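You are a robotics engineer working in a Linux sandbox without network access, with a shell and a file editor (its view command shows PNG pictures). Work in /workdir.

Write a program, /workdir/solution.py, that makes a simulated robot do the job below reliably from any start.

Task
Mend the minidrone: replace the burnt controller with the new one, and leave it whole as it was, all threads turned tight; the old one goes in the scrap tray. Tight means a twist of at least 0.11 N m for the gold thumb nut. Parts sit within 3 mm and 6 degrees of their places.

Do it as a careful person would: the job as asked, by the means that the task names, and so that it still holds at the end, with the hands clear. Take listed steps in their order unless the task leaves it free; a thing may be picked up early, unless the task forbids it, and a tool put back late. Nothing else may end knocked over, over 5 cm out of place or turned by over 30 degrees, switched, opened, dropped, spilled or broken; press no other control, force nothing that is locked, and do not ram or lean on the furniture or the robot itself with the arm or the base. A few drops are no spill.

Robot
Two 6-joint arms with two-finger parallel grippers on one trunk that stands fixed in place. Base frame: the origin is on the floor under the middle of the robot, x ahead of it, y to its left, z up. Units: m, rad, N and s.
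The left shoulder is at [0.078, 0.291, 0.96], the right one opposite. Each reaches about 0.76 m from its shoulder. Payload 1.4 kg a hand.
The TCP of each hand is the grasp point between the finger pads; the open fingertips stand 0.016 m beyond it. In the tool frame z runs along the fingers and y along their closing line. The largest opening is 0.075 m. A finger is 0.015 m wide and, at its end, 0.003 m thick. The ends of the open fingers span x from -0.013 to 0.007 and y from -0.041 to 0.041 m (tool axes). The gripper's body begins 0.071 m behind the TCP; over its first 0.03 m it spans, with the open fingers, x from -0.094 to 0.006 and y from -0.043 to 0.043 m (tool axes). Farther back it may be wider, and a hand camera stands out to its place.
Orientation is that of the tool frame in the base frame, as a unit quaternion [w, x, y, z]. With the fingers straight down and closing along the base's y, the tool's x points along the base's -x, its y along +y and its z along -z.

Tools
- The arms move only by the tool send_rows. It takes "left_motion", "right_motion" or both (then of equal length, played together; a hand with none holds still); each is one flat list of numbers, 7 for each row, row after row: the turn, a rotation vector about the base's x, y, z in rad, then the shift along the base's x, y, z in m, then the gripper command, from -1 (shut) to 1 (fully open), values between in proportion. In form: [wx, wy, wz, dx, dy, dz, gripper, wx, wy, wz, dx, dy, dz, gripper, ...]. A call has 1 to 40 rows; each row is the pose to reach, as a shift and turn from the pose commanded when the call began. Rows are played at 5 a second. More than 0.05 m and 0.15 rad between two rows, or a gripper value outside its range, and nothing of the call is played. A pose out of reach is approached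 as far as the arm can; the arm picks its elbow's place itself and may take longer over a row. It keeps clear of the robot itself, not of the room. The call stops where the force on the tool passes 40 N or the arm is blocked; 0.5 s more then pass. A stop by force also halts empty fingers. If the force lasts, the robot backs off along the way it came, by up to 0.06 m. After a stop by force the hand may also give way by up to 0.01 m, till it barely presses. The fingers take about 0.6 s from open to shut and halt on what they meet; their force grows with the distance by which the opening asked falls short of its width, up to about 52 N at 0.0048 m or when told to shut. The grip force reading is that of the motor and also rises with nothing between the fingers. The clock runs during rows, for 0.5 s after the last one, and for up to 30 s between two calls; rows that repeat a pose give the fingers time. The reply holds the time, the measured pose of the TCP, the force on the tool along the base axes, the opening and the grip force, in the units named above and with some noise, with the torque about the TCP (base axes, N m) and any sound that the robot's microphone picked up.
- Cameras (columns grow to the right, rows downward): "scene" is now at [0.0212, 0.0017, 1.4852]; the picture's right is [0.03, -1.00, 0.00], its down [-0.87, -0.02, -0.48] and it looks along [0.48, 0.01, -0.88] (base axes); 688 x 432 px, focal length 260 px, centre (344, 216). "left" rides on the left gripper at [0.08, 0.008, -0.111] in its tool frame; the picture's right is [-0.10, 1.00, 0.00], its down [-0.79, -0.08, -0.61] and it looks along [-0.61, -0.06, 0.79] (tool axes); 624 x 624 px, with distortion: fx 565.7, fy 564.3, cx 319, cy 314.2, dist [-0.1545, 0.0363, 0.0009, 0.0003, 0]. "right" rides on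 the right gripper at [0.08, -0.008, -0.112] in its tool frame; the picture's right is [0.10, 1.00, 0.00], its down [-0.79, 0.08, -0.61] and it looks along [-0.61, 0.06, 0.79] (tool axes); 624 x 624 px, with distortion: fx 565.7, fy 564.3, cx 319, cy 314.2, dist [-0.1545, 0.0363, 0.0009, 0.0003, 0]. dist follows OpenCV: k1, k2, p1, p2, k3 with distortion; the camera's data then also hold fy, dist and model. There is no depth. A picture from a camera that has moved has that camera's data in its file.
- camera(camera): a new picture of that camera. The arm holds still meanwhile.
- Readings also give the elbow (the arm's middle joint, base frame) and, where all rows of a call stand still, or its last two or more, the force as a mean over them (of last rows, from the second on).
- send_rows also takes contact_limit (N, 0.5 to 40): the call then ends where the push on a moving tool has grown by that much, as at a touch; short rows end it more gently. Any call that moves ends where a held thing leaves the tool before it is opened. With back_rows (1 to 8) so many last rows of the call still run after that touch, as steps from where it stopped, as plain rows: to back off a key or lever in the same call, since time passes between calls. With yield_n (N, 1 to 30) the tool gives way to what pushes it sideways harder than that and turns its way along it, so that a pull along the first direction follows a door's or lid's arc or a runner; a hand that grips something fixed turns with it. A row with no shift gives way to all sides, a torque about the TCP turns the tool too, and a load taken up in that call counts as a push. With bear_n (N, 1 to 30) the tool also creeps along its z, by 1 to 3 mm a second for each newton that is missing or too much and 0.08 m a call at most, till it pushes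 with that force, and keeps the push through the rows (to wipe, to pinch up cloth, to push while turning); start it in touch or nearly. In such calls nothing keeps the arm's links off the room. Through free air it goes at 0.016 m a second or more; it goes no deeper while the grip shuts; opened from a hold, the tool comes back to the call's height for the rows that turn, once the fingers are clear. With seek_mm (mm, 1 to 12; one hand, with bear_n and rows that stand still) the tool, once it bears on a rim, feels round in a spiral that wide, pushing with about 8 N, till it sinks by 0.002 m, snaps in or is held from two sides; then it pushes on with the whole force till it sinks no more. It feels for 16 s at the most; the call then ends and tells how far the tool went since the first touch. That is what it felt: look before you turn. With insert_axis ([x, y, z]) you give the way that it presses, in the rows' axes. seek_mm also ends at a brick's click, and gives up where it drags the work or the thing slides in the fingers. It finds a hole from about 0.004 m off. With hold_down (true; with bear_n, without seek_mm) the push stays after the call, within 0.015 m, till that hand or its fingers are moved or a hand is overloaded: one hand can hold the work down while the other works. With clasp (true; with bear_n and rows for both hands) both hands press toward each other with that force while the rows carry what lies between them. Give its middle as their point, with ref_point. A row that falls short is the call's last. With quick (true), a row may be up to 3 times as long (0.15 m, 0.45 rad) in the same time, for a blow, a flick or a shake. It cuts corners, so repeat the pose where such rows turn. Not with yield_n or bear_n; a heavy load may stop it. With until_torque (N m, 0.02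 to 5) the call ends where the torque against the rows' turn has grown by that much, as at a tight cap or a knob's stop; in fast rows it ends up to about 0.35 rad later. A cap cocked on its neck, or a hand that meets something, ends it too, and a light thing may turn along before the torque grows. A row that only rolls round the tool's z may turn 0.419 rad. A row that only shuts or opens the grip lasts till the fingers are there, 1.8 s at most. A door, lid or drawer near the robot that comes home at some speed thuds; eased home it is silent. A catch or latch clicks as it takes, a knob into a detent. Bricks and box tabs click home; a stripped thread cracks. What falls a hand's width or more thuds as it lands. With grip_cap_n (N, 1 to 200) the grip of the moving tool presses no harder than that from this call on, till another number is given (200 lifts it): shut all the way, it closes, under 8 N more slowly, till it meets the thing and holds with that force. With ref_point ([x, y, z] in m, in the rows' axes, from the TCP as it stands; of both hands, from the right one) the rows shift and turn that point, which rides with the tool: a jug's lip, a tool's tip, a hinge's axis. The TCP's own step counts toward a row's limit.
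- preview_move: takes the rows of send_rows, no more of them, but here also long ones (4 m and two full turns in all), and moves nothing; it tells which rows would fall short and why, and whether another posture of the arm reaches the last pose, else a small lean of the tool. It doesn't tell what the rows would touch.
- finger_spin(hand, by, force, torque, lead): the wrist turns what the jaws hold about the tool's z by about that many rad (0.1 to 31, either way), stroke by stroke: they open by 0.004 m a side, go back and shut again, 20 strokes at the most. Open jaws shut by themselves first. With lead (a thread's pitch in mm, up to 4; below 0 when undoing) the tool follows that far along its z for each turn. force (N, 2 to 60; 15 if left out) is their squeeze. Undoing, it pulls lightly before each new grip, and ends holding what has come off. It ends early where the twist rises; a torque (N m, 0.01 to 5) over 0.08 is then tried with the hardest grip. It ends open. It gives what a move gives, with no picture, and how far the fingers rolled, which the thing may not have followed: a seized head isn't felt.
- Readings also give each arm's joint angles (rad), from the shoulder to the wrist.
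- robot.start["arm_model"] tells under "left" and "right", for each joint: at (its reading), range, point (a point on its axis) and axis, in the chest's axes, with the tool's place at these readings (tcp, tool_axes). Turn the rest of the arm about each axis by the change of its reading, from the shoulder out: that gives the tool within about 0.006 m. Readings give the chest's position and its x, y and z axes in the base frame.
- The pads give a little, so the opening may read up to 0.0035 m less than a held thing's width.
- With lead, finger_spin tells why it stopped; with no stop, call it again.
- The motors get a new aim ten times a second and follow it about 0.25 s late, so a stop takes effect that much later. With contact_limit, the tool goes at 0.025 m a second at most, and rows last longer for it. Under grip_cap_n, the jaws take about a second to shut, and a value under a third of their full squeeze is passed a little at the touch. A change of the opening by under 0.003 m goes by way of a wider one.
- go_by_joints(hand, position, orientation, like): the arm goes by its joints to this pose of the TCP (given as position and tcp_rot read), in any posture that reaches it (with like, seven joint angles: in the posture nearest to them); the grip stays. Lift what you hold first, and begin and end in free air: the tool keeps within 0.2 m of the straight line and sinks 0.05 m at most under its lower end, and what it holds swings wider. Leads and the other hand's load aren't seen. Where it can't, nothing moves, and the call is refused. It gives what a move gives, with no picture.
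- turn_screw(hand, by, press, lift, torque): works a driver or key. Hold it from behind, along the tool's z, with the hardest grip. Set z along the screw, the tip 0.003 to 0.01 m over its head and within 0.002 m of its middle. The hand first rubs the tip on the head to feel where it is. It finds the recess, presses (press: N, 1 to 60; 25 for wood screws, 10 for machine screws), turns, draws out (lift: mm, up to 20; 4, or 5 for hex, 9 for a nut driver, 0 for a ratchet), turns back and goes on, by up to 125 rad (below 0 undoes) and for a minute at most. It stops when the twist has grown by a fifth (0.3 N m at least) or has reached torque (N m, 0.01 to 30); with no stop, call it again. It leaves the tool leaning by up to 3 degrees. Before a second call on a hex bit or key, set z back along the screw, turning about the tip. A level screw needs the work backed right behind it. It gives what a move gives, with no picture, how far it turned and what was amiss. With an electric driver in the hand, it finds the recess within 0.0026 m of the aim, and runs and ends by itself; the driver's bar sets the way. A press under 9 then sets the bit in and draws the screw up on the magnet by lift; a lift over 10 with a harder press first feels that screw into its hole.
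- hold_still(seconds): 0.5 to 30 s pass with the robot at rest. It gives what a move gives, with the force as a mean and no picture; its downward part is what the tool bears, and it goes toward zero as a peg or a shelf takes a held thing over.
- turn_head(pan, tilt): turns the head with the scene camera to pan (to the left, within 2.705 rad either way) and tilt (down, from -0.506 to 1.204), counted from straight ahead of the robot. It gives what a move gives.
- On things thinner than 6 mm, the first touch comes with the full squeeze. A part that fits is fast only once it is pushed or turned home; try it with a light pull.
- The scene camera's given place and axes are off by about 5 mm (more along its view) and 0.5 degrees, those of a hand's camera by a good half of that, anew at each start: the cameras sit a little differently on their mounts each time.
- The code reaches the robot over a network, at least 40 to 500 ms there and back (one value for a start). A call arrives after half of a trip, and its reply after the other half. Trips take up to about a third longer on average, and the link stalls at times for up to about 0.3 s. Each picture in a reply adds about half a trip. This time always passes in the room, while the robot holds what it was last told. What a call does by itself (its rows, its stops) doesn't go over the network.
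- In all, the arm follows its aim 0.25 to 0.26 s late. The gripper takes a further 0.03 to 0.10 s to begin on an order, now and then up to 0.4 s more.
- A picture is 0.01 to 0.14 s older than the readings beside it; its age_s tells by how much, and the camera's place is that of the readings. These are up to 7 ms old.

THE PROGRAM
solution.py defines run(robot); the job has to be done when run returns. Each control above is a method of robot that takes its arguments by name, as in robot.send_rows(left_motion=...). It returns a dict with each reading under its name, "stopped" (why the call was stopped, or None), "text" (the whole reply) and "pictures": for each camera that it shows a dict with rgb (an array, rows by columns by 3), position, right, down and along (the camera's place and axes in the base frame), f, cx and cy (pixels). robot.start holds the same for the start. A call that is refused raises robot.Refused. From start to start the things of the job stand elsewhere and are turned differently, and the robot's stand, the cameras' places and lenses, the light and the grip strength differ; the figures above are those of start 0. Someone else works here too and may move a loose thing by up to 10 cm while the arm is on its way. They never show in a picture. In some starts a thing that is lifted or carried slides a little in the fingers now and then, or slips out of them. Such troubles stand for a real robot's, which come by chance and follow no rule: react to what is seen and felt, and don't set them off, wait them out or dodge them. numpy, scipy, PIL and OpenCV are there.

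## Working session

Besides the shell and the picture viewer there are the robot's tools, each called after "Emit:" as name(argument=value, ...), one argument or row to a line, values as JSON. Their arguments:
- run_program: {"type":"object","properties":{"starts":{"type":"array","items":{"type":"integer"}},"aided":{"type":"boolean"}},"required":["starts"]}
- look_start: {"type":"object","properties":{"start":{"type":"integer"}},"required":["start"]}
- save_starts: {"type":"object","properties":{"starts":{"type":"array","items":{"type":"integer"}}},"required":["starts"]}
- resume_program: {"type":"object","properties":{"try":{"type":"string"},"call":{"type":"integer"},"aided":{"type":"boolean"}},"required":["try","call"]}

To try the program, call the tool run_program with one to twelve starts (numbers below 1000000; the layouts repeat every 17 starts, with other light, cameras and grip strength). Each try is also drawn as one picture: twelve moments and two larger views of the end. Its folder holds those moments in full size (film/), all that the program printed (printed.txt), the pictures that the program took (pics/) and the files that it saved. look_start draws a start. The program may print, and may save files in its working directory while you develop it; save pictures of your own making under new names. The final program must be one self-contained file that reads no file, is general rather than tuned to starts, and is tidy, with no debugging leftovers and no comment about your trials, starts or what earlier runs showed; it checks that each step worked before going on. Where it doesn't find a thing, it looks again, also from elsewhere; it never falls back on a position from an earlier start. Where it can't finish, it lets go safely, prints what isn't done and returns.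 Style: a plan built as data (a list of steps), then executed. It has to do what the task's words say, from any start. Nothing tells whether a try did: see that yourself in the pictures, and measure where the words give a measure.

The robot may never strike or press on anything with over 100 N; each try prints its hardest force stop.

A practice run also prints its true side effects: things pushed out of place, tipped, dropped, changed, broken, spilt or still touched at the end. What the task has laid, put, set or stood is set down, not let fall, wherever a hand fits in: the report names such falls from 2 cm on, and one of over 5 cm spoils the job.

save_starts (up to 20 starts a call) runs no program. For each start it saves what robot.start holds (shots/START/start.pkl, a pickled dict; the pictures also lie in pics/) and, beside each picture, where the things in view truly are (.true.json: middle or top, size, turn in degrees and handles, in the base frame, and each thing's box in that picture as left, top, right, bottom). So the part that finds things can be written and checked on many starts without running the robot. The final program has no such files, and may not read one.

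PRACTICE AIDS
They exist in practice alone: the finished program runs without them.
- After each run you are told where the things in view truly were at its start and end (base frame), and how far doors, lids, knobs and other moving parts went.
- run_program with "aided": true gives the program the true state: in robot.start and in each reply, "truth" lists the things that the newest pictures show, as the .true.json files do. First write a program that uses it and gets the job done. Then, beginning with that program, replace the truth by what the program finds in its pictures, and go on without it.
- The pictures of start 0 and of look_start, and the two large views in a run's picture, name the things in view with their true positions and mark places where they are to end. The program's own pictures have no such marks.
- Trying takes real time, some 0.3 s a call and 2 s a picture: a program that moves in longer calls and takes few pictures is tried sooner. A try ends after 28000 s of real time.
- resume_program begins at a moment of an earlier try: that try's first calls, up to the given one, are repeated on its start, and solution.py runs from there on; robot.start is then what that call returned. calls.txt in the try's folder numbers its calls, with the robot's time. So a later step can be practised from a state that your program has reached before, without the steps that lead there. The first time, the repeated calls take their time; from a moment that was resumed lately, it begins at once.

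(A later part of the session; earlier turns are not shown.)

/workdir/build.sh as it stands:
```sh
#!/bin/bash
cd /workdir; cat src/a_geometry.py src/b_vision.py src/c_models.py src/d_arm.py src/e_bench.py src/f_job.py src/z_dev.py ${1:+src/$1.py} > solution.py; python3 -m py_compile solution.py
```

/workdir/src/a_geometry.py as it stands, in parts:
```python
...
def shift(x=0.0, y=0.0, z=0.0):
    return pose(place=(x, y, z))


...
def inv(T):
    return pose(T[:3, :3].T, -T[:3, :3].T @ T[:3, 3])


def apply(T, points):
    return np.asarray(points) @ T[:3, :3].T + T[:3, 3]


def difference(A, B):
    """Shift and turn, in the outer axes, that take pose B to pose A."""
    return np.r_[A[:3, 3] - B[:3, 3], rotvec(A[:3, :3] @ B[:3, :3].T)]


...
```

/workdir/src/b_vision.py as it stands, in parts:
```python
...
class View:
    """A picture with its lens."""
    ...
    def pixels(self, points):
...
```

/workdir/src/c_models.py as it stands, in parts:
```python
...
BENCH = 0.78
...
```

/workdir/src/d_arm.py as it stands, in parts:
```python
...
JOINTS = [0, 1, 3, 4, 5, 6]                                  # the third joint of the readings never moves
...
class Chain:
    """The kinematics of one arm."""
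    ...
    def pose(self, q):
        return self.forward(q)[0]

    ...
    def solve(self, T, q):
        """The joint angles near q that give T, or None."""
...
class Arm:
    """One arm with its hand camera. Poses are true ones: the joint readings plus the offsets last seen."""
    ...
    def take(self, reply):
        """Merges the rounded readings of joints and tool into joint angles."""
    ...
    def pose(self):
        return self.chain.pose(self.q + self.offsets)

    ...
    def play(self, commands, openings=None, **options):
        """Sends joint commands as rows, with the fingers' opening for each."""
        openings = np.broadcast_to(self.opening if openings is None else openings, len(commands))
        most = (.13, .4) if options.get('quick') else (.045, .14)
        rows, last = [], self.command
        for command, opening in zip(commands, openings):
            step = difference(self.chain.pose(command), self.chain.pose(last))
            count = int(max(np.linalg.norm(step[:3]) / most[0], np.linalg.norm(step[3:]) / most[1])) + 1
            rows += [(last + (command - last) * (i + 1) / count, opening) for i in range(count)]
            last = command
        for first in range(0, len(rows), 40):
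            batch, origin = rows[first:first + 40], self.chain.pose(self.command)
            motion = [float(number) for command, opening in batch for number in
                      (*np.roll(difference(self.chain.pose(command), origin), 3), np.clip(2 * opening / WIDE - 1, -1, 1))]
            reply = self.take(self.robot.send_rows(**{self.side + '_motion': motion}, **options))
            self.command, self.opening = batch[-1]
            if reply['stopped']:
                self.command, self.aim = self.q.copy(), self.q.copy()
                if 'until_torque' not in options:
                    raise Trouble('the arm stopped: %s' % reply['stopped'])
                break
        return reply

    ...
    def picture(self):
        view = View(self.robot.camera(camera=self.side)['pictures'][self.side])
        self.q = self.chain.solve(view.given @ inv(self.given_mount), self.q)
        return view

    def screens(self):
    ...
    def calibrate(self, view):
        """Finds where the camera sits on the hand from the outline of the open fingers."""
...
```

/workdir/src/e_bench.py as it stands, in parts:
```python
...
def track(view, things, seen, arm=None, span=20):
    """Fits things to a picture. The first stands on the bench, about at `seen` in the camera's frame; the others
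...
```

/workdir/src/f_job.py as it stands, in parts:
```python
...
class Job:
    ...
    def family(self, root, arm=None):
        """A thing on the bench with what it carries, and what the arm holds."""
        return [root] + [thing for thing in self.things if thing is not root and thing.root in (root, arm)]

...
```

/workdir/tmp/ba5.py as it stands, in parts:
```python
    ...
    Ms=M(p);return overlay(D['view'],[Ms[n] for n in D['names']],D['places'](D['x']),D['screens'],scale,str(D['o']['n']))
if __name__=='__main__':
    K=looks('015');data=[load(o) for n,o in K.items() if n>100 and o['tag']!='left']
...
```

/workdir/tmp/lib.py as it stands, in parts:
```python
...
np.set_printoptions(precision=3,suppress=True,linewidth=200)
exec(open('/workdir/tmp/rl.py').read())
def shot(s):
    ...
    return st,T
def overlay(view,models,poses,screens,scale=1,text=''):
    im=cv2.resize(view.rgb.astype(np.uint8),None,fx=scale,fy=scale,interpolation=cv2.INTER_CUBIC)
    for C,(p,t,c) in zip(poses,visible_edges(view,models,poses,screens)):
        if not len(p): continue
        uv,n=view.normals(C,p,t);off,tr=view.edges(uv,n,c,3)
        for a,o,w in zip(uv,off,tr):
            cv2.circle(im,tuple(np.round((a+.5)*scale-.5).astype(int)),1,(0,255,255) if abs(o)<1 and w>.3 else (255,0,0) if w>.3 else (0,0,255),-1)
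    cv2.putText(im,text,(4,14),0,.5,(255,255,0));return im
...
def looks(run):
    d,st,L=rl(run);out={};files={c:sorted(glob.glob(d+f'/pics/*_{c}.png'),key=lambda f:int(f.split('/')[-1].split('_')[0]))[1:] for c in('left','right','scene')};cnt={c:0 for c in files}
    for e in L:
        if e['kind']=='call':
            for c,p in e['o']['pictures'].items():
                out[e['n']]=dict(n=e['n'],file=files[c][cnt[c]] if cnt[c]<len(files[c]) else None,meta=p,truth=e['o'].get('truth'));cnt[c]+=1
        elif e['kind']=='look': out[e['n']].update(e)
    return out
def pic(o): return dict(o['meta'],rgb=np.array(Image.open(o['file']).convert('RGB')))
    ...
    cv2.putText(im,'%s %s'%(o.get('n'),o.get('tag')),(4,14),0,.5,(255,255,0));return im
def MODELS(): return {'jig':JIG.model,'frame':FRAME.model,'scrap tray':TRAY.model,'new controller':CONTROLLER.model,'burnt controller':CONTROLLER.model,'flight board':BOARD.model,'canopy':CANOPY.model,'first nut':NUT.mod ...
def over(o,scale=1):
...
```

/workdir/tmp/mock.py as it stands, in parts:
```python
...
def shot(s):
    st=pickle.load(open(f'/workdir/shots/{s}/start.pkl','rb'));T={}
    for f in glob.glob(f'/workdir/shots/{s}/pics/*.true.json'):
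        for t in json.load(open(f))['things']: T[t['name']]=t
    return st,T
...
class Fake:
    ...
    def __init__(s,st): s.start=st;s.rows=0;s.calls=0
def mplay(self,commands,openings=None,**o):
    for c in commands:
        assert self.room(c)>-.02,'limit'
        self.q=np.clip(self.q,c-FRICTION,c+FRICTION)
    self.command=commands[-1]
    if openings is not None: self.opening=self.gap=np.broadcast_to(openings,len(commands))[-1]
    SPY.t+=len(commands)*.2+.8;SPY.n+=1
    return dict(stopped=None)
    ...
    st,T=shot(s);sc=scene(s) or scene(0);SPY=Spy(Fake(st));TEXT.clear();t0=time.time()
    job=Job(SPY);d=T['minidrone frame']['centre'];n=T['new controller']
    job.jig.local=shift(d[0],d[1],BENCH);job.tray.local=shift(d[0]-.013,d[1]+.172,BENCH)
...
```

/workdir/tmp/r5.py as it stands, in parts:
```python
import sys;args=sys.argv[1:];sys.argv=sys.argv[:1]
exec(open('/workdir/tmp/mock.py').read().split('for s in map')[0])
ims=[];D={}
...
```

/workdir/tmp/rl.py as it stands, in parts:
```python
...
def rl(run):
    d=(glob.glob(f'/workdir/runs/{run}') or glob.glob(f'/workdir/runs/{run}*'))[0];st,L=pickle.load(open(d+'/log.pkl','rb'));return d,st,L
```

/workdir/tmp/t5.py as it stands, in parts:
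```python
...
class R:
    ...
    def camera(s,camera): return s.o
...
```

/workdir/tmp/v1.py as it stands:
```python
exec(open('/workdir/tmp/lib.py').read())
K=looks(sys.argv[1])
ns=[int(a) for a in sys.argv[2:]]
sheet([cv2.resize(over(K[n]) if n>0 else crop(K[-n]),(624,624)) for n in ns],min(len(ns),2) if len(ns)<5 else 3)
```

```bash
cd /workdir; cat tmp/rl.py; python3 tmp/v1.py 020_start1 -49 -51 -53 55 46 63; cat > tmp/j1.py <<'E'
exec(open('/workdir/tmp/lib.py').read())
K=looks(sys.argv[1])
for n,o in K.items():
    if int(sys.argv[2])<=n<=int(sys.argv[3]) and 'state' in o:
        a=o['state']['arms'][o['side']]
        print(n,'q',a['q'],'aim-q',np.round((a['aim']-a['q'])*1e3,1),'cmd-q',np.round((a['command']-a['q'])*1e3,1),'bias',np.round(a['bias']*1e3,1),'off',np.round(a['offsets']*1e3))
E
python3 tmp/j1.py 020_start1 55 76
```

```text
import pickle,glob,sys
def rl(run):
    d=(glob.glob(f'/workdir/runs/{run}') or glob.glob(f'/workdir/runs/{run}*'))[0];st,L=pickle.load(open(d+'/log.pkl','rb'));return d,st,L
55 q [ 0.677  0.834  0.918  1.191  1.567 -0.002] aim-q [  3.7   1.9 -11.2   7.9   3.9   1.9] cmd-q [ -3.8  29.9 -26.2  23.9  19.9  16.9] bias [0. 0. 0. 0. 0. 0.] off [0. 0. 0. 0. 0. 0.]
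57 q [ 0.715  0.683  1.183  1.296  1.259 -1.772] aim-q [  5.8 -11.6   7.4  -6.1  -0.5   4.8] cmd-q [ 13.3  16.4  -7.6   9.9 -16.1 -10.2] bias [0. 0. 0. 0. 0. 0.] off [ -9.  19.  -7.  42.  60. -52.]
59 q [ 0.717  0.692  1.281  1.174  1.234 -1.79 ] aim-q [ 5.4 -8.5  5.8 -1.1  2.2  6. ] cmd-q [ 12.9  19.5  20.8 -17.1  18.2  21. ] bias [ 0.6 -1.3 -0.8  0.4  2.1 -0.3] off [ -9.  24. -14.  52.  82. -34.]
61 q [ 0.722  0.689  1.278  1.17   1.243 -1.781] aim-q [ 2.9 -5.   9.3 -3.9 -3.8  2.4] cmd-q [ 11.   21.6  23.5 -19.5  14.3  17.1] bias [-1.6 -0.9  0.5 -0.6  0.1 -2.8] off [-12.  23. -14.  60.  79. -40.]
63 q [ 0.717  0.688  1.283  1.167  1.24  -1.79 ] aim-q [ 5.9 -4.   4.  -1.4 -1.  10.9] cmd-q [ 11.8  23.   19.5 -18.1  15.   23.1] bias [-2.   0.6 -2.5  0.6 -0.5 -0.4] off [-10.  23. -14.  59.  80. -40.]
65 q [ 0.718  0.689  1.28   1.167  1.241 -1.783] aim-q [ 5.9 -5.   5.2  0.9 -1.6  4.4] cmd-q [ 11.3  23.6  17.6 -14.6  13.9  19.1] bias [-1.9  1.6 -4.6  2.6 -0.2 -1.8] off [-11.  22. -12.  58.  79. -40.]
67 q [ 0.715  0.692  1.283  1.167  1.239 -1.786] aim-q [ 8.8 -7.9  3.2 -0.3  1.   7.7] cmd-q [ 14.4  21.7  13.6 -13.8  16.8  20.9] bias [-0.4  2.1 -8.   4.6  1.2 -1.8] off [-11.  23. -13.  59.  79. -40.]
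69 q [ 0.718  0.705  1.306  1.128  1.24  -1.785] aim-q [  5.6  -9.6  18.  -10.2  -0.2   6.3] cmd-q [ 11.6  20.4  25.  -21.6  14.7  16.4] bias [-0.4  2.1 -8.   4.6  1.2 -1.8] off [-11.  23. -13.  58.  79. -40.]
71 q [ 0.718  0.705  1.308  1.121  1.241 -1.783] aim-q [ 5.9 -8.2 13.9 -2.  -1.9  3.6] cmd-q [ 13.1  21.9  20.9 -13.5  15.3  16.8] bias [-0.7  0.9 -4.6  4.7  0.1 -4. ] off [-11.  21. -12.  58.  80. -39.]
73 q [ 0.718  0.705  1.322  1.12   1.239 -1.786] aim-q [ 5.1 -9.1  0.8 -2.6 -0.9  7.4] cmd-q [ 12.   19.8  11.3 -13.8  15.2  18.4] bias [-1.5 -1.1 -8.6  5.1 -0.1 -4.2] off [-11.  23. -14.  60.  80. -40.]
75 q [ 0.719  0.705  1.319  1.119  1.238 -1.785] aim-q [  4.8 -10.    6.2  -1.6   0.5   6.2] cmd-q [ 10.8  16.9  12.7 -12.5  16.4  17. ] bias [-2.1 -3.5 -9.2  5.5  0.9 -4.7] off [-11.  24. -15.  60.  80. -39.]
```

```bash
cd /workdir; cat > tmp/j2.py <<'E'
exec(open('/workdir/tmp/lib.py').read())
d,st,L=rl(sys.argv[1])
for side in ('right','left'):
  c=Chain(st,side);print(side,st['chest position'],st['chest axes'])
  for e in [dict(n=0,o=st,kind='call',name='send_rows')]+L:
    if e['kind']=='call' and e['name']=='send_rows' and e['n']%12 in (0,1,2):
        o=e['o'];q=np.array(o[side+'_joint angles']);w,*xyz=o[side+'_tcp_rot']
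        print(e['n'],q,np.round(1e3*difference(pose(Rotation.from_quat([*xyz,w]).as_matrix(),o[side+'_position']),c.pose(q[JOINTS])),1))
E
python3 tmp/j2.py 020_start1
```

```text
right [0.0, 0.0001, 0.9601] [[1.0, 0.0004, 0.0], [-0.0004, 1.0, 0.0], [0.0, 0.0, 1.0]]
0 [0.456 0.126 0.    1.541 1.463 1.553 0.438] [ 0.2 -0.5 -0.1  1.  -3.2 -0.3]
1 [-0.361  0.051  0.     1.791  1.318  1.573 -0.361] [-0.  -0.3 -0.1  1.6  0.  -0.2]
2 [-0.361  0.051  0.     1.789  1.318  1.573 -0.361] [ 0.2 -0.4 -0.2  0.3 -0.1 -0.1]
13 [0.642 0.501 0.    1.648 0.984 1.831 1.794] [-0.3  0.1  0.2  0.   0.5 -1.2]
25 [0.639 0.497 0.    1.649 0.99  1.826 1.773] [ 0.1  0.  -0.6 -0.5 -0.1 -0.6]
36 [ 0.616  0.483  0.     1.628  1.019  1.323 -1.798] [-0.1  0.  -0.1 -1.4 -0.4  1. ]
38 [ 0.614  0.471  0.     1.59   1.075  1.333 -1.813] [ 0.2 -0.5 -0.5 -0.6 -0.4 -0.4]
48 [-0.377 -0.099  0.     1.936  1.199  1.559 -0.407] [-0.  -0.2  0.1 -0.3 -2.1 -2.7]
50 [-0.38  -0.098  0.     1.93   1.199  1.559 -0.405] [-0.  -0.1 -0.2 -0.6  0.6  0.2]
60 [-0.382 -0.094  0.     1.923  1.201  1.56  -0.403] [-0.2 -0.2  0.1 -1.1 -0.9 -1.7]
62 [-0.382 -0.094  0.     1.923  1.201  1.56  -0.403] [-0.2 -0.3  0.2 -1.1 -0.9 -1.7]
72 [-0.382 -0.094  0.     1.922  1.203  1.56  -0.401] [ 0.2 -0.5  0.  -1.7 -1.8  0.3]
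74 [-0.382 -0.094  0.     1.922  1.203  1.56  -0.401] [ 0.2 -0.6  0.  -1.7 -1.8  0.3]
left [0.0, 0.0001, 0.9601] [[1.0, 0.0004, 0.0], [-0.0004, 1.0, 0.0], [0.0, 0.0, 1.0]]
0 [0.737 0.232 0.    1.41  1.487 1.585 0.721] [-0.2  0.3 -0.3 -0.1 -1.1 -0.2]
1 [0.737 0.232 0.    1.41  1.487 1.585 0.721] [ 0.   0.1 -0.3  1.9 -1.1 -0.2]
2 [-0.361  0.051  0.     1.789  1.321  1.571 -0.363] [-0.1 -0.2 -0.4 -1.3  1.9 -0.1]
13 [-0.365  0.054  0.     1.78   1.319  1.569 -0.365] [ 0.1 -0.1 -0.3  1.7  0.1 -2.1]
25 [-0.367  0.058  0.     1.775  1.314  1.567 -0.368] [-0.4 -0.2  0.   1.5  2.4  0.9]
36 [-0.368  0.059  0.     1.773  1.312  1.566 -0.368] [-0.2 -0.2 -0.5 -0.7  3.6 -2.1]
38 [-0.368  0.061  0.     1.773  1.312  1.566 -0.368] [-0.2 -0.2 -0.   0.1 -0.3 -2.1]
48 [0.792 0.546 0.    1.401 1.    1.569 0.003] [-0.1  0.2 -0.4 -0.7  0.9 -0.8]
50 [0.956 0.853 0.    0.883 1.168 1.82  0.789] [-0.  -0.1 -0.5  1.6 -1.8 -0.8]
60 [ 0.728  0.682  0.     1.285  1.168  1.243 -1.775] [-0.1 -0.2 -0.6  0.9  0.9  1.2]
62 [ 0.724  0.681  0.     1.292  1.164  1.239 -1.782] [ 0.2  0.  -0.   0.7 -0.8 -1.6]
72 [ 0.724  0.698  0.     1.33   1.117  1.239 -1.778] [-0.4 -0.4 -0.4  0.8  1.2 -0.8]
74 [ 0.724  0.698  0.     1.326  1.117  1.237 -1.778] [-0.2 -0.4 -0.3 -0.9  0.8 -1.8]
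```

View /workdir/tmp/a.png

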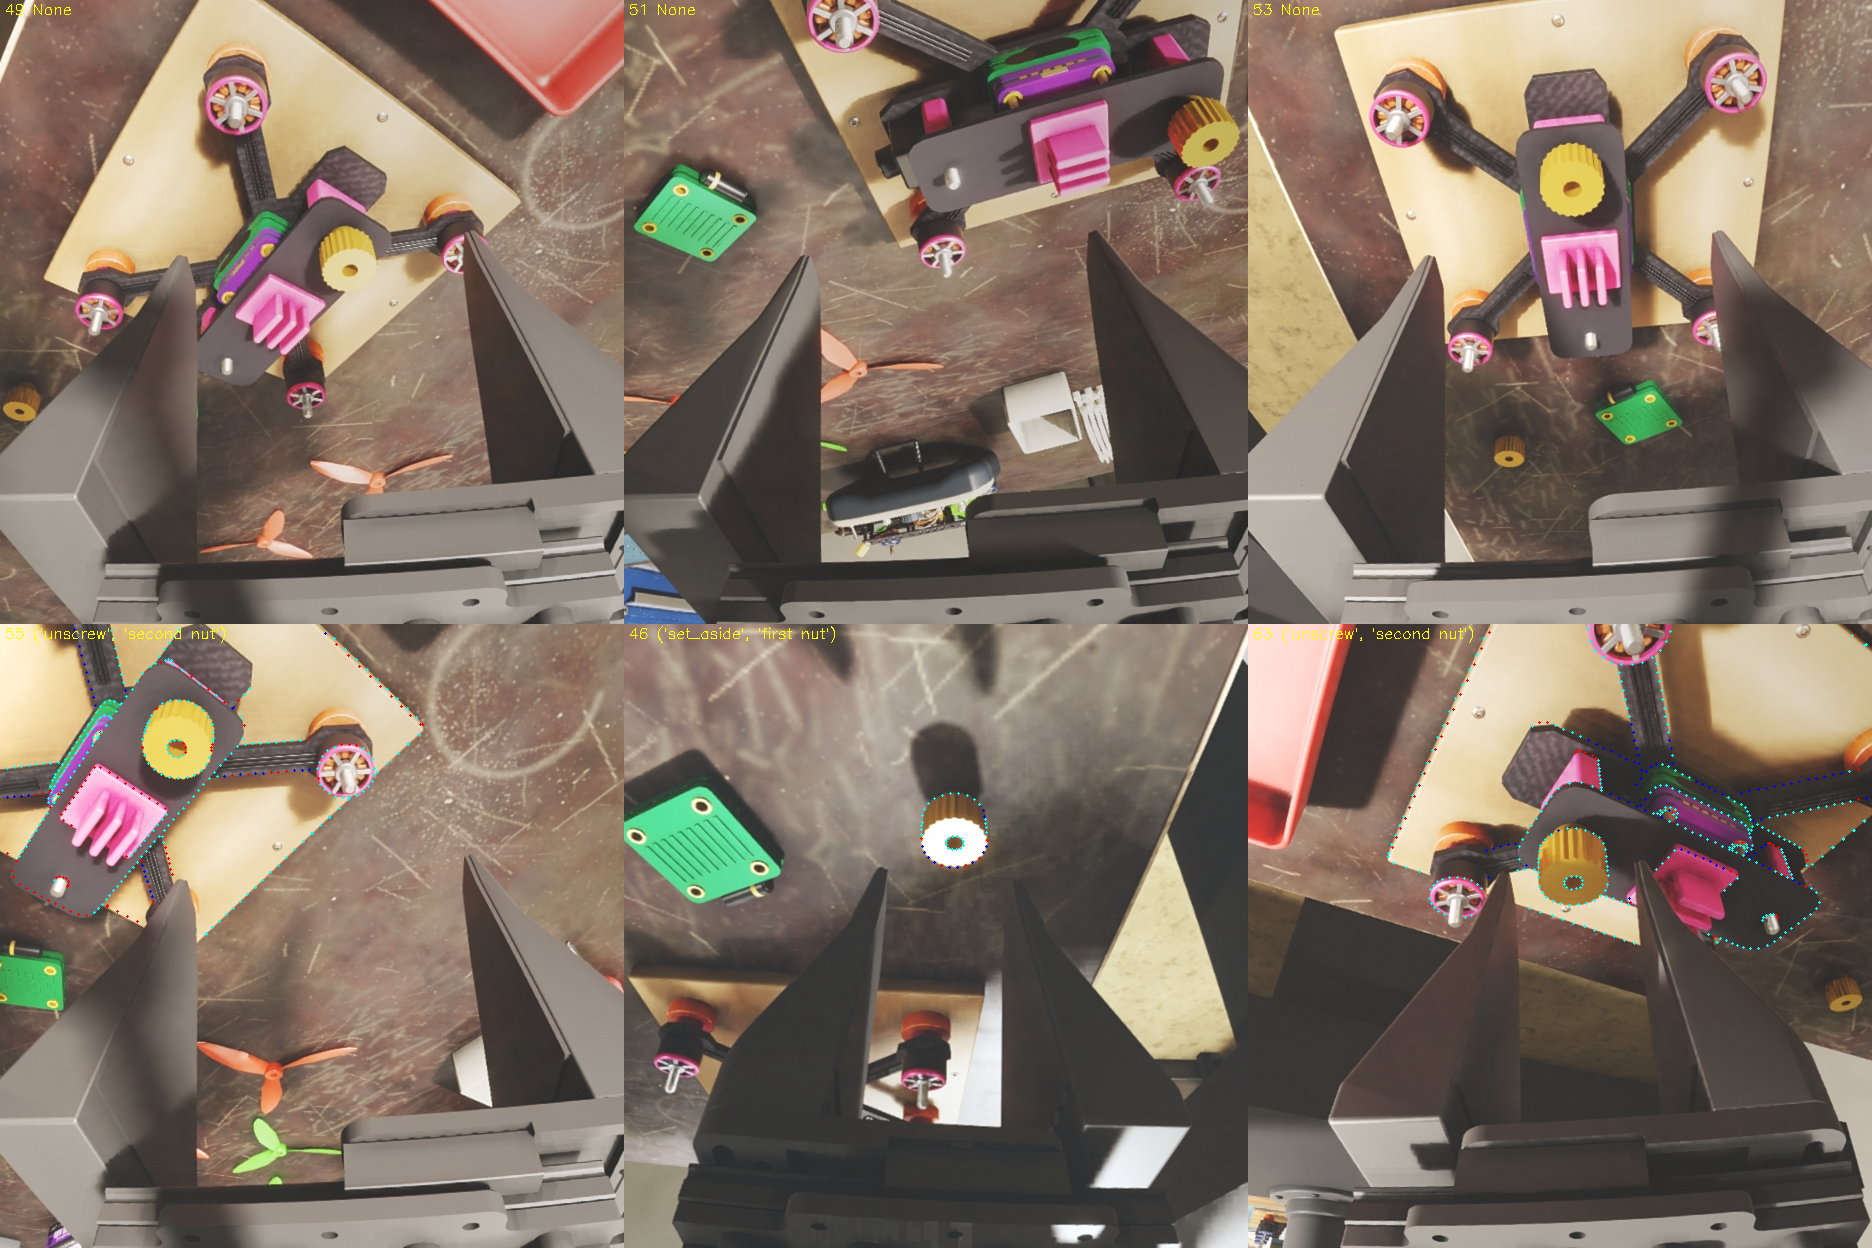

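```bash
cd /workdir; cat > tmp/j3.py <<'E'
exec(open('/workdir/tmp/lib.py').read())
class R: pass
for run in sys.argv[1:]:
  d,st,L=rl(run)
  for p in st['pictures'].values(): p['rgb']=np.zeros((8,8,3))
  print({k:v for k,v in st['pictures']['left'].items() if k!='rgb'})
  for side in ('right','left'):
    r=R();r.start=st;a=Arm(r,side);out=[]
    for e in L:
        if e['kind']!='call': continue
        o=e['o']
        if side+'_joint angles' in o: a.take(o)
        if side in o['pictures']:
            v=View(dict(o['pictures'][side],rgb=np.zeros((8,8,3))));m=inv(a.chain.pose(a.q))@v.given
            out.append(1e3*difference(m,a.given_mount))
    if out: print(side,len(out),'mean',np.round(np.mean(out,0),1),'sd',np.round(np.std(out,0),1),'mount',a.given_mount[:3,3]*1e3)
E
python3 tmp/j3.py 020_start1 020_start4
```

```text
{'position': array([0.183, 0.088, 1.128]), 'right': array([0.112, 0.994, 0.004]), 'down': array([ 0.774, -0.09 ,  0.627]), 'along': array([ 0.623, -0.067, -0.779]), 'f': 565.7, 'cx': 319.0, 'cy': 314.2, 'fy': 564.3, 'dist': array([-0.154,  0.036,  0.001,  0.   ,  0.   ]), 'model': 'radial', 'age_s': 0.025}
right 17 mean [ 0.1  1.1 -0.1  1.4  0.1  9.7] sd [ 0.2  1.2  0.2  3.7  0.7 12.8] mount [  79.964   -7.941 -110.619]
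left 14 mean [ 2.4  0.9 -0.2 -1.   0.8  0.8] sd [1.1 0.3 0.4 0.9 0.7 1.1] mount [  78.443    8.045 -111.461]
{'position': array([0.207, 0.181, 1.129]), 'right': array([ 0.108,  0.994, -0.027]), 'down': array([ 0.779, -0.068,  0.623]), 'along': array([ 0.618, -0.089, -0.781]), 'f': 565.7, 'cx': 319.0, 'cy': 314.2, 'fy': 564.3, 'dist': array([-0.154,  0.036,  0.001,  0.   ,  0.   ]), 'model': 'radial', 'age_s': 0.036}
left 66 mean [ 1.4 -0.9 -0.7 12.5  0.3  8.7] sd [ 0.8  0.6  0.4 11.3  1.8 12. ] mount [  80.094    8.945 -111.388]
```

```bash
cd /workdir; cat > tmp/j3.py <<'E'
exec(open('/workdir/tmp/lib.py').read())
class R: pass
np.set_printoptions(precision=5)
run,side=sys.argv[1:3]
d,st,L=rl(run)
for p in st['pictures'].values(): p['rgb']=np.zeros((8,8,3))
print(st['pictures'][side]['position'],st[side+'_position'],st[side+'_tcp_rot'])
r=R();r.start=st;a=Arm(r,side);print(a.given_mount[:3,3])
for e in L:
    if e['kind']!='call': continue
    o=e['o']
    if side+'_joint angles' in o: a.take(o);last=o
    if side in o['pictures'] and int(sys.argv[3])<=e['n']<=int(sys.argv[4]):
        v=View(dict(o['pictures'][side],rgb=np.zeros((8,8,3))));m=inv(a.chain.pose(a.q))@v.given
        print(e['n'],np.round(1e3*difference(m,a.given_mount),1),'dq',np.round(1e3*(a.chain.solve(v.given@inv(a.given_mount),a.q)-a.q),1),[k for k in o if k!='pictures'] if e['n']==49 else '')
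E
python3 tmp/j3.py 020_start1 left 0 80; python3 tmp/j3.py 020_start1 right 0 24; grep -n "camera" runs/020_start1/calls.txt | sed -n 20,23p; sed -n 58,62p runs/020_start1/calls.txt | cut -c1-200
```

```text
[0.1833 0.0883 1.1282] [0.2636, 0.0794, 1.0181] [0.01, 0.008, 1.0, 0.001]
[ 0.07844  0.00805 -0.11146]
49 [ 0.4  1.1  0.2 -1.   0.1  0.1] dq [-2.4 -1.2  3.  -1.8  0.6 -2.5] ['stopped', 'text', 'taken', 'truth']
51 [ 0.3  0.2  0.7 -3.  -0.  -1.2] dq [-0.3 -0.1  3.3 -1.   2.1  1.4] 
53 [ 1.8  1.6 -0.2 -0.6  0.4  1.6] dq [-4.9 -1.6  3.2 -1.2  0.  -6.5] 
55 [ 0.6  0.6  0.1 -1.7  0.4 -1.7] dq [-1.5 -3.4  7.  -3.3  1.4  0.2] 
57 [ 3.2  1.  -0.5 -1.3  0.7  2.5] dq [-6.7  5.8 -7.2  2.1  0.6 -9.2] 
59 [ 2.4  1.   0.  -0.3  1.4  2. ] dq [-4.4  6.3 -7.   1.7  1.3 -6.5] 
61 [ 3.1  0.6 -0.5 -1.3  0.7  0.1] dq [-6.6  5.7 -7.2  2.2  0.4 -6.6] 
63 [ 3.1  0.8 -0.5 -1.1  0.4  0.3] dq [-6.6  6.5 -9.   3.5  0.1 -6.9] 
65 [ 2.9  1.  -0.5 -0.9  2.4  1.3] dq [-5.7  6.7 -8.6  2.4  2.1 -6.8] 
67 [3.3 0.8 0.3 1.5 1.1 0.6] dq [-6.2  8.6 -8.9  3.7  1.4 -7.6] 
69 [ 2.9  1.1 -0.6 -1.6  2.   1.8] dq [-5.9  6.  -7.9  1.9  1.6 -7.4] 
71 [ 3.1  0.9 -0.4 -1.6  0.4  1. ] dq [-6.4  6.2 -8.1  2.3  0.  -7.2] 
73 [ 3.1  0.7 -0.5 -0.6  0.7  1.1] dq [-6.6  5.9 -7.5  3.2  0.6 -7.9] 
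75 [ 2.8  0.8 -0.4 -0.9  1.3  1.3] dq [-5.7  5.9 -7.3  2.2  1.1 -6.9] 
[ 0.2091 -0.1755  1.1279] [0.2893, -0.164, 1.0177] [0.003, -0.009, 1.0, 0.011]
[ 0.07996 -0.00794 -0.11062]
6 [ 0.1 -0.  -0.3 -0.2  0.6 -0.4] dq [ 0.  -0.5 -0.2  1.3 -0.2 -0.3] 
8 [-0.2  0.1 -0.2 -0.   0.1  0.3] dq [-0.4 -0.  -1.   0.9 -0.1 -0.1] 
10 [ 0.1  0.1 -0.2 -1.1  0.1 -0.9] dq [ 0.2  0.2 -1.1 -0.2  0.1 -1. ] 
12 [ 0.1  0.  -0.2 -1.1 -0.4 -0.1] dq [ 0.4 -0.4 -0.3 -0.2  0.6  0.1] 
14 [ 0.3  0.1 -0.  -1.3 -0.2 -0.1] dq [ 0.7  0.3 -0.3 -1.1  0.5  0.3] 
16 [ 0.2  1.7 -0.4  1.6  1.1 13.2] dq [ 0.3  0.7 -2.   2.8 -1.4 13.8] 
18 [-0.   2.2 -0.1  7.2 -0.6 23.3] dq [-0.1  0.7 -2.   8.6 -0.8 25. ] 
20 [-0.1  2.  -0.1  3.4  0.  20.8] dq [-0.3 -0.6  0.6  3.4 -0.7 21.3] 
22 [ 0.1  1.3 -0.2 -0.8  0.8 11.1] dq [ 0.  -0.9  1.1 -1.1 -0.7 10.9] 
24 [ 0.   2.  -0.4  3.5  0.6 20.7] dq [-0.1 -0.9  0.3  4.  -1.2 21.5] 
51:51 159.8 s camera
53:53 168.4 s camera
55:55 180.2 s camera
57:57 187.2 s camera
58 190.7 s send_rows
59 190.8 s camera
60 194.1 s send_rows
61 194.3 s camera
62 197.7 s send_rows
```

```bash
cd /workdir; python3 - <<'E'
p='/workdir/src/d_arm.py';s=open(p).read()
def rep(a,b):
    global s
    assert a in s,a
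    s=s.replace(a,b)
rep('''        view = View(self.robot.camera(camera=self.side)['pictures'][self.side])
        self.q = self.chain.solve(view.given @ inv(self.given_mount), self.q)
        return view
''','''        return View(self.robot.camera(camera=self.side)['pictures'][self.side])
''')
rep('''            last = command
        for first in range''','''            last = command
        rows += rows[-1:] * 2 * ('quick' in options)
        for first in range''')
open(p,'w').write(s)
E
cat > tmp/t2.py <<'E'
import sys;args=sys.argv[1:];sys.argv=sys.argv[:1]
exec(open('/workdir/tmp/mock.py').read().split('def mplay')[0])
exec(open('/workdir/tmp/rl.py').read());src=open('/workdir/tmp/lib.py').read();exec(src[src.index('def overlay'):])
rng=np.random.default_rng(0)
def cases():
    d,st,L=rl('020_start1');K=looks('020_start1')
    for p in st['pictures'].values(): p['rgb']=np.zeros((8,8,3))
    for n in (49,51,53,55):
        job=Job(Fake(st));job.jig.local=K[55]['poses']['jig'];job.named['first nut'].base=None;arm=job.arms[1]
        arm.take([e for e in L if e['kind']=='call' and e['n']==n-1][0]['o']);arm.mount=K[63]['mount']
        yield n,job,arm,View(pic(K[n]))
    for s in range(17):
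        st,T=shot(s)
        for i,c in enumerate(('right','left')):
            job=Job(Fake(st));d=T['minidrone frame']['centre'];job.jig.local=shift(d[0],d[1],BENCH);arm=job.arms[i];v=View(st['pictures'][c])
            uv=v.pixels(apply(inv(arm.eye),[d]))[0]
            if 150<uv[0]<470 and 60<uv[1]<420: arm.calibrate(v);yield (s,c),job,arm,v
if __name__=='__main__':
  for tag,job,arm,v in cases():
    th=job.family(job.jig);r=[];t0=time.time()
    def sc(f): return '%d/%d'%tuple(f.counts.sum(0))
    f=track(v,th,inv(arm.eye)@job.jig.pose,arm,130);r.append(sc(f));t1=time.time()-t0
    f=track(v,th,f.seen,arm,20);r.append(sc(f));f=track(v,th,f.seen,arm,0);r.append(sc(f))
    best=f
    for dx in (-.015,0,.015):
      for dy in (-.015,0,.015):
        g=track(v,th,inv(arm.eye)@shift(dx,dy)@job.jig.pose,arm,130);g=track(v,th,g.seen,arm,20)
        r.append('%d'%g.counts[:,0].sum())
        if g.counts[:,0].sum()>best.counts[:,0].sum(): best=g
    print(tag,*r,'best',sc(best),np.round(1e3*difference(job.jig.pose@inv(best.seen),arm.eye)),'%.1fs'%t1,flush=True)
E
./build.sh; python3 tmp/t2.py
```

```text
49 407/564 426/564 424/564 422 421 420 423 426 422 423 420 410 best 426/564 [  8.  13.   1. 104.  -8. -19.] 0.4s
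51 358/508 358/506 361/507 359 360 92 355 358 314 356 356 107 best 361/507 [  7.  17. -10. 108. -20. -18.] 0.3s
53 446/567 447/559 449/567 449 449 450 451 447 450 448 442 445 best 451/567 [  7.   9.   3. 107. -12. -29.] 0.4s
55 325/407 325/406 325/406 323 324 288 324 325 325 324 326 318 best 326/407 [  4.  11.   1. 101.   0. -25.] 0.2s
(0, 'right') 301/417 299/417 300/417 299 300 301 302 299 300 301 299 298 best 302/417 [ -0.   1.   1.   8.  16. -27.] 0.4s
(0, 'left') 343/471 346/471 343/471 339 343 344 343 346 345 340 343 343 best 346/471 [  2.   5.   0. -17.  11. -44.] 0.4s
(1, 'left') 370/520 371/521 370/521 372 370 369 369 371 372 370 372 372 best 372/521 [  5.   1.  -6.  98.  -6. -41.] 0.4s
(2, 'right') 414/559 415/557 415/557 419 420 417 417 415 416 415 414 415 best 420/559 [ -8.   9.  -3.  56. -29. -90.] 0.4s
(2, 'left') 302/404 302/404 301/404 299 299 303 297 302 304 293 301 297 best 304/404 [ 9.  2.  4. 45. 51. 37.] 0.4s
(3, 'left') 379/516 381/516 383/516 383 382 381 379 381 383 383 383 380 best 383/516 [ -7. -10.  -6.  -4. -63.  28.] 0.4s
(4, 'left') 493/658 496/658 494/658 496 496 493 496 496 495 496 489 496 best 496/659 [  2.   4.   1. -10.  18. -18.] 0.5s
(5, 'left') 391/522 393/522 392/522 391 393 395 392 393 394 392 393 394 best 395/522 [ -4.  -7.  -4.  13. -38.  26.] 0.3s
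(6, 'right') 347/460 349/460 351/461 350 349 345 347 349 347 345 348 346 best 351/461 [  5.   1.   4. -14.  37. -20.] 0.4s
(6, 'left') 210/274 213/274 214/274 212 212 213 211 213 214 213 212 213 best 214/274 [ 2. -5.  0. 17. 12. 54.] 0.3s
(7, 'right') 388/504 386/504 385/505 387 383 387 388 386 386 385 388 383 best 388/504 [  5.  -6.   0. -38.  21.  43.] 0.4s
(7, 'left') 430/587 429/587 430/587 430 430 430 429 429 429 430 430 425 best 430/587 [ -4.   1.  -3. -19. -20. -27.] 0.4s
(9, 'right') 444/559 444/559 447/559 446 446 445 443 444 445 443 446 445 best 447/559 [-13.   5.  -8.  38. -95.  29.] 0.5s
(9, 'left') 299/449 299/449 300/448 301 299 300 299 299 300 302 299 301 best 302/450 [  7.  11.   2.   3.  42. -63.] 0.3s
(10, 'left') 214/274 213/275 213/275 216 214 214 212 213 213 211 214 213 best 216/275 [ 8.  5.  4. 42. 64. 37.] 0.3s
(11, 'left') 375/534 375/534 373/534 378 376 374 376 375 376 375 374 374 best 378/534 [ -2.   3.  -2.  -6.  -7. -38.] 0.4s
(12, 'left') 473/646 473/646 476/646 475 475 472 476 473 472 471 475 473 best 476/646 [ 2. -1. -0. 20.  3. 14.] 0.4s
(14, 'right') 274/386 275/387 274/388 271 268 268 271 275 266 218 275 268 best 275/387 [ -1.   1.  -1. -12.  -8.  18.] 0.4s
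(14, 'left') 329/429 328/429 326/429 326 329 329 326 328 326 327 327 326 best 329/429 [ -1.  -3.  -0. -20.  -2.  36.] 0.4s
(16, 'left') 371/472 371/471 370/471 369 371 370 367 371 372 371 371 372 best 372/473 [ -0.  -1.   1. -25.  12.  26.] 0.4s
```

```bash
cd /workdir; grep -v "look jig" runs/020_start4/trace.txt | cut -c1-110 | head -90 | awk '{printf "%s\n",$0}' | grep -v "^ *File\|~~~" ; python3 - <<'E'
exec(open('/workdir/tmp/lib.py').read())
d,st,L=rl('020_start4');S=[e for e in L if e['kind']=='step'][-1]['state']
for t in S['things']: print(t['name'],t['base'],t['local'][:3,3],None if t['berth'] is None else t['berth'][:2,3])
print(S['arms']['left']['offsets'],[a[1] for a in S['arms']['left']['anchors']])
E
```

```text
  0.0 n=0 ===== survey
  7.4 n=4 ===== make_room new controller
  7.4 n=4 ===== make_room canopy
  7.4 n=4 ===== make_room flight board
  7.4 n=4 ===== unscrew first nut
  7.4 n=4 stroke left [ 0.5  -1.46  0.54]
 14.9 n=6 find jig [-4.2  0. ] 0.7 -0.02
 25.3 n=10 servo [-6.3  5.6 -0.9  4.1 12.6 -1.2]
 28.9 n=12 servo [-1.7  1.3  1.1  0.3  5.8  7.7]
 32.5 n=14 servo [-1.3  1.8 -2.7  0.3 11.2  0.1]
 36.1 n=16 servo [-1.3  2.  -0.3  1.5  2.  -0. ]
 39.8 n=18 servo [-1.2  1.5  1.6  0.1  3.6  5. ]
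 42.4 n=20 straddle [-2.3  1.2 -0.9 -0.6  3.8  2.1]
 45.1 n=22 straddle [  1.2  -0.3   3.   -3.5 -12.   -2.3]
 47.7 n=24 straddle [ 0.3 -0.5 -0.3 -2.1 -3.3 -4.1]
 53.9 n=26 wind 0.28 [-2.3 -1.1  0.2]
 60.1 n=28 wind 0.46 [-0.4  0.4 -0.2]
 66.0 n=30 wind 0.65 [-0.5  0.3  0.1]
 71.8 n=32 wind 0.89 [ 0.2  0.2 -1.5]
 77.9 n=34 wind 1.16 [ 1.  -0.7  0.4]
 83.8 n=36 wind 1.33 [-0.3  1.1 -0.4]
 89.9 n=38 wind 1.77 [ 0.6 -0.5 -0.4]
 95.7 n=40 wind 2.04 [ 0.   0.3 -0.8]
101.6 n=42 wind 2.23 [-0.9  0.5  0.3]
107.8 n=44 wind 2.17 [-0.4  0.1 -0.4]
114.1 n=46 wind 2.32 [-0.1 -0.1  0.4]
120.2 n=48 wind 2.78 [ 0.5 -0.1  0.2]
126.0 n=50 wind 2.76 [ 0.8  0.2 -0.2]
132.0 n=52 wind 2.96 [-0.7  0.5 -1. ]
137.9 n=54 wind 3.18 [-0.  -1.  -0.6]
143.9 n=56 wind 3.34 [-1.1 -0.2  0.6]
149.8 n=58 wind 3.57 [ 0.8 -0.5 -0.8]
156.0 n=60 wind 3.72 [-0.1  0.5  0.6]
162.0 n=62 wind 3.94 [ 0.1  0.1 -0.4]
167.8 n=64 wind 4.11 [ 0.3  0.5 -0.4]
173.7 n=66 wind 4.34 [ 0.  -0.4 -0.4]
176.1 n=67 gap 0.018
179.4 n=69 pulled 5.1 [-0.2  0.7  0.7]
187.5 n=73 gap 0.019
190.7 n=75 pulled 4.6 [-0.4 -0.1  0.1]
198.4 n=79 gap 0.019
201.9 n=81 pulled 11.6 [-1.1  0.4 -0.1]
204.4 n=82 ===== set_aside first nut
204.4 n=82 set down first nut [ -24. -128.] -1.57 room 36.0
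210.1 n=84 press -8.0 9.7 0.6
211.4 n=85 press -3.0 4.3 0.6
212.7 n=86 press 2.0 -0.3 0.6
214.0 n=87 press 7.0 -1.2 0.6
219.8 n=91    look first nut fir:34/46 jump [ 0.1 -2.5 -2.5]
219.8 n=91 ===== unscrew second nut
219.8 n=91 stroke left [ 0.42 -1.71  1.09]
229.8 n=95 servo [-8.4  4.3 -0.8 -4.  17.5 -3. ]
233.5 n=97 servo [-1.   2.2 -1.1  2.   8.2  0.7]
237.2 n=99 servo [-4.7  1.3 -4.1  4.2 21.4 -2.2]
240.9 n=101 servo [  1.3   1.3   3.8  -3.8 -11.3  -2.8]
244.6 n=103 servo [-1.3  0.6  1.8  1.2  3.2  1.7]
247.3 n=105 straddle [-3.   0.9  1.1  2.6 11.7  1.8]
250.2 n=107 straddle [-1.8  0.5 -0.5  1.3  4.4 -2.2]
257.1 n=109 wind 0.31 [ 0.8 -1.6  1.8]
264.0 n=111 wind 0.54 [1.9 0.4 1.2]
271.0 n=113 wind 0.8 [0.9 0.2 0.5]
278.0 n=115 wind 1.06 [ 0.3  0.9 -0.7]
284.8 n=117 wind 1.29 [ 1.3  0.8 -0. ]
291.6 n=119 wind 1.51 [ 0.1 -0.3 -0.2]
298.6 n=121 wind 1.79 [ 0.8 -0.5 -1.5]
305.5 n=123 wind 2.14 [-0.8  0.1  0.7]
312.1 n=125 wind 2.26 [ 0.5  0.  -0.7]
318.9 n=127 wind 2.56 [ 0.1 -1.  -0.5]
325.8 n=129 wind 2.77 [0.  0.1 1.1]
332.9 n=131 wind 3.06 [-0.6  0.3 -1.2]
340.0 n=133 wind 3.3 [-0.3  0.3  1.1]
347.1 n=135 wind 3.51 [ 0.1  0.2 -0.7]
353.7 n=137 wind 3.78 [0.7 0.7 0.6]
360.4 n=139 wind 4.07 [-0.9 -1.5 -1.3]
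367.2 n=141 wind 4.29 [ 0.6 -0.   0.6]
369.6 n=142 gap 0.019
373.4 n=144 pulled 4.5 [ 0.4 -0.3  1.1]
381.0 n=148 gap 0.019
384.8 n=150 pulled 12.9 [ 0.9 -0.9 -0. ]
387.3 n=151 ===== set_aside second nut
387.3 n=151 set down second nut [-104.  104.] -1.57 room 17.0
395.1 n=153 press -8.0 5.9 -3.0
396.4 n=154 press -3.0 5.7 -3.0
402.1 n=158    look second nut sec:39/46 jump [ 1.3  0.1 -6.3]
402.1 n=158 ===== set_aside canopy
402.1 n=158 Traceback (most recent call last):
    (globals().get('experiment') or dev_plan)(job, first)
jig None [0.54  0.105 0.78 ] None
frame jig [ 0.001 -0.001 -0.   ] None
scrap tray None [0.526 0.279 0.78 ] None
new controller None [ 0.508 -0.157  0.78 ] None
burnt controller frame [ 0.    -0.     0.026] None
flight board frame [ 0.    -0.     0.035] None
canopy frame [-0.    -0.     0.052] None
first nut None [ 0.513 -0.027  0.78 ] None
second nut None [0.438 0.207 0.78 ] None
[-0.013  0.098 -0.14   0.078 -0.031 -0.027] [array([-0.007,  0.066, -0.116,  0.064, -0.021, -0.025]), array([-0.002,  0.062, -0.109,  0.058, -0.016, -0.018]), array([-0.008,  0.056, -0.097,  0.055, -0.019, -0.026]), array([ 0.008,  0.135, -0.243,  0.16 ,  0.026, -0.025]), array([ 0.004,  0.069, -0.124,  0.063, -0.016, -0.01 ]), array([-0.002,  0.107, -0.198,  0.117, -0.019, -0.014]), array([-0.013,  0.098, -0.14 ,  0.078, -0.031, -0.027])]
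```

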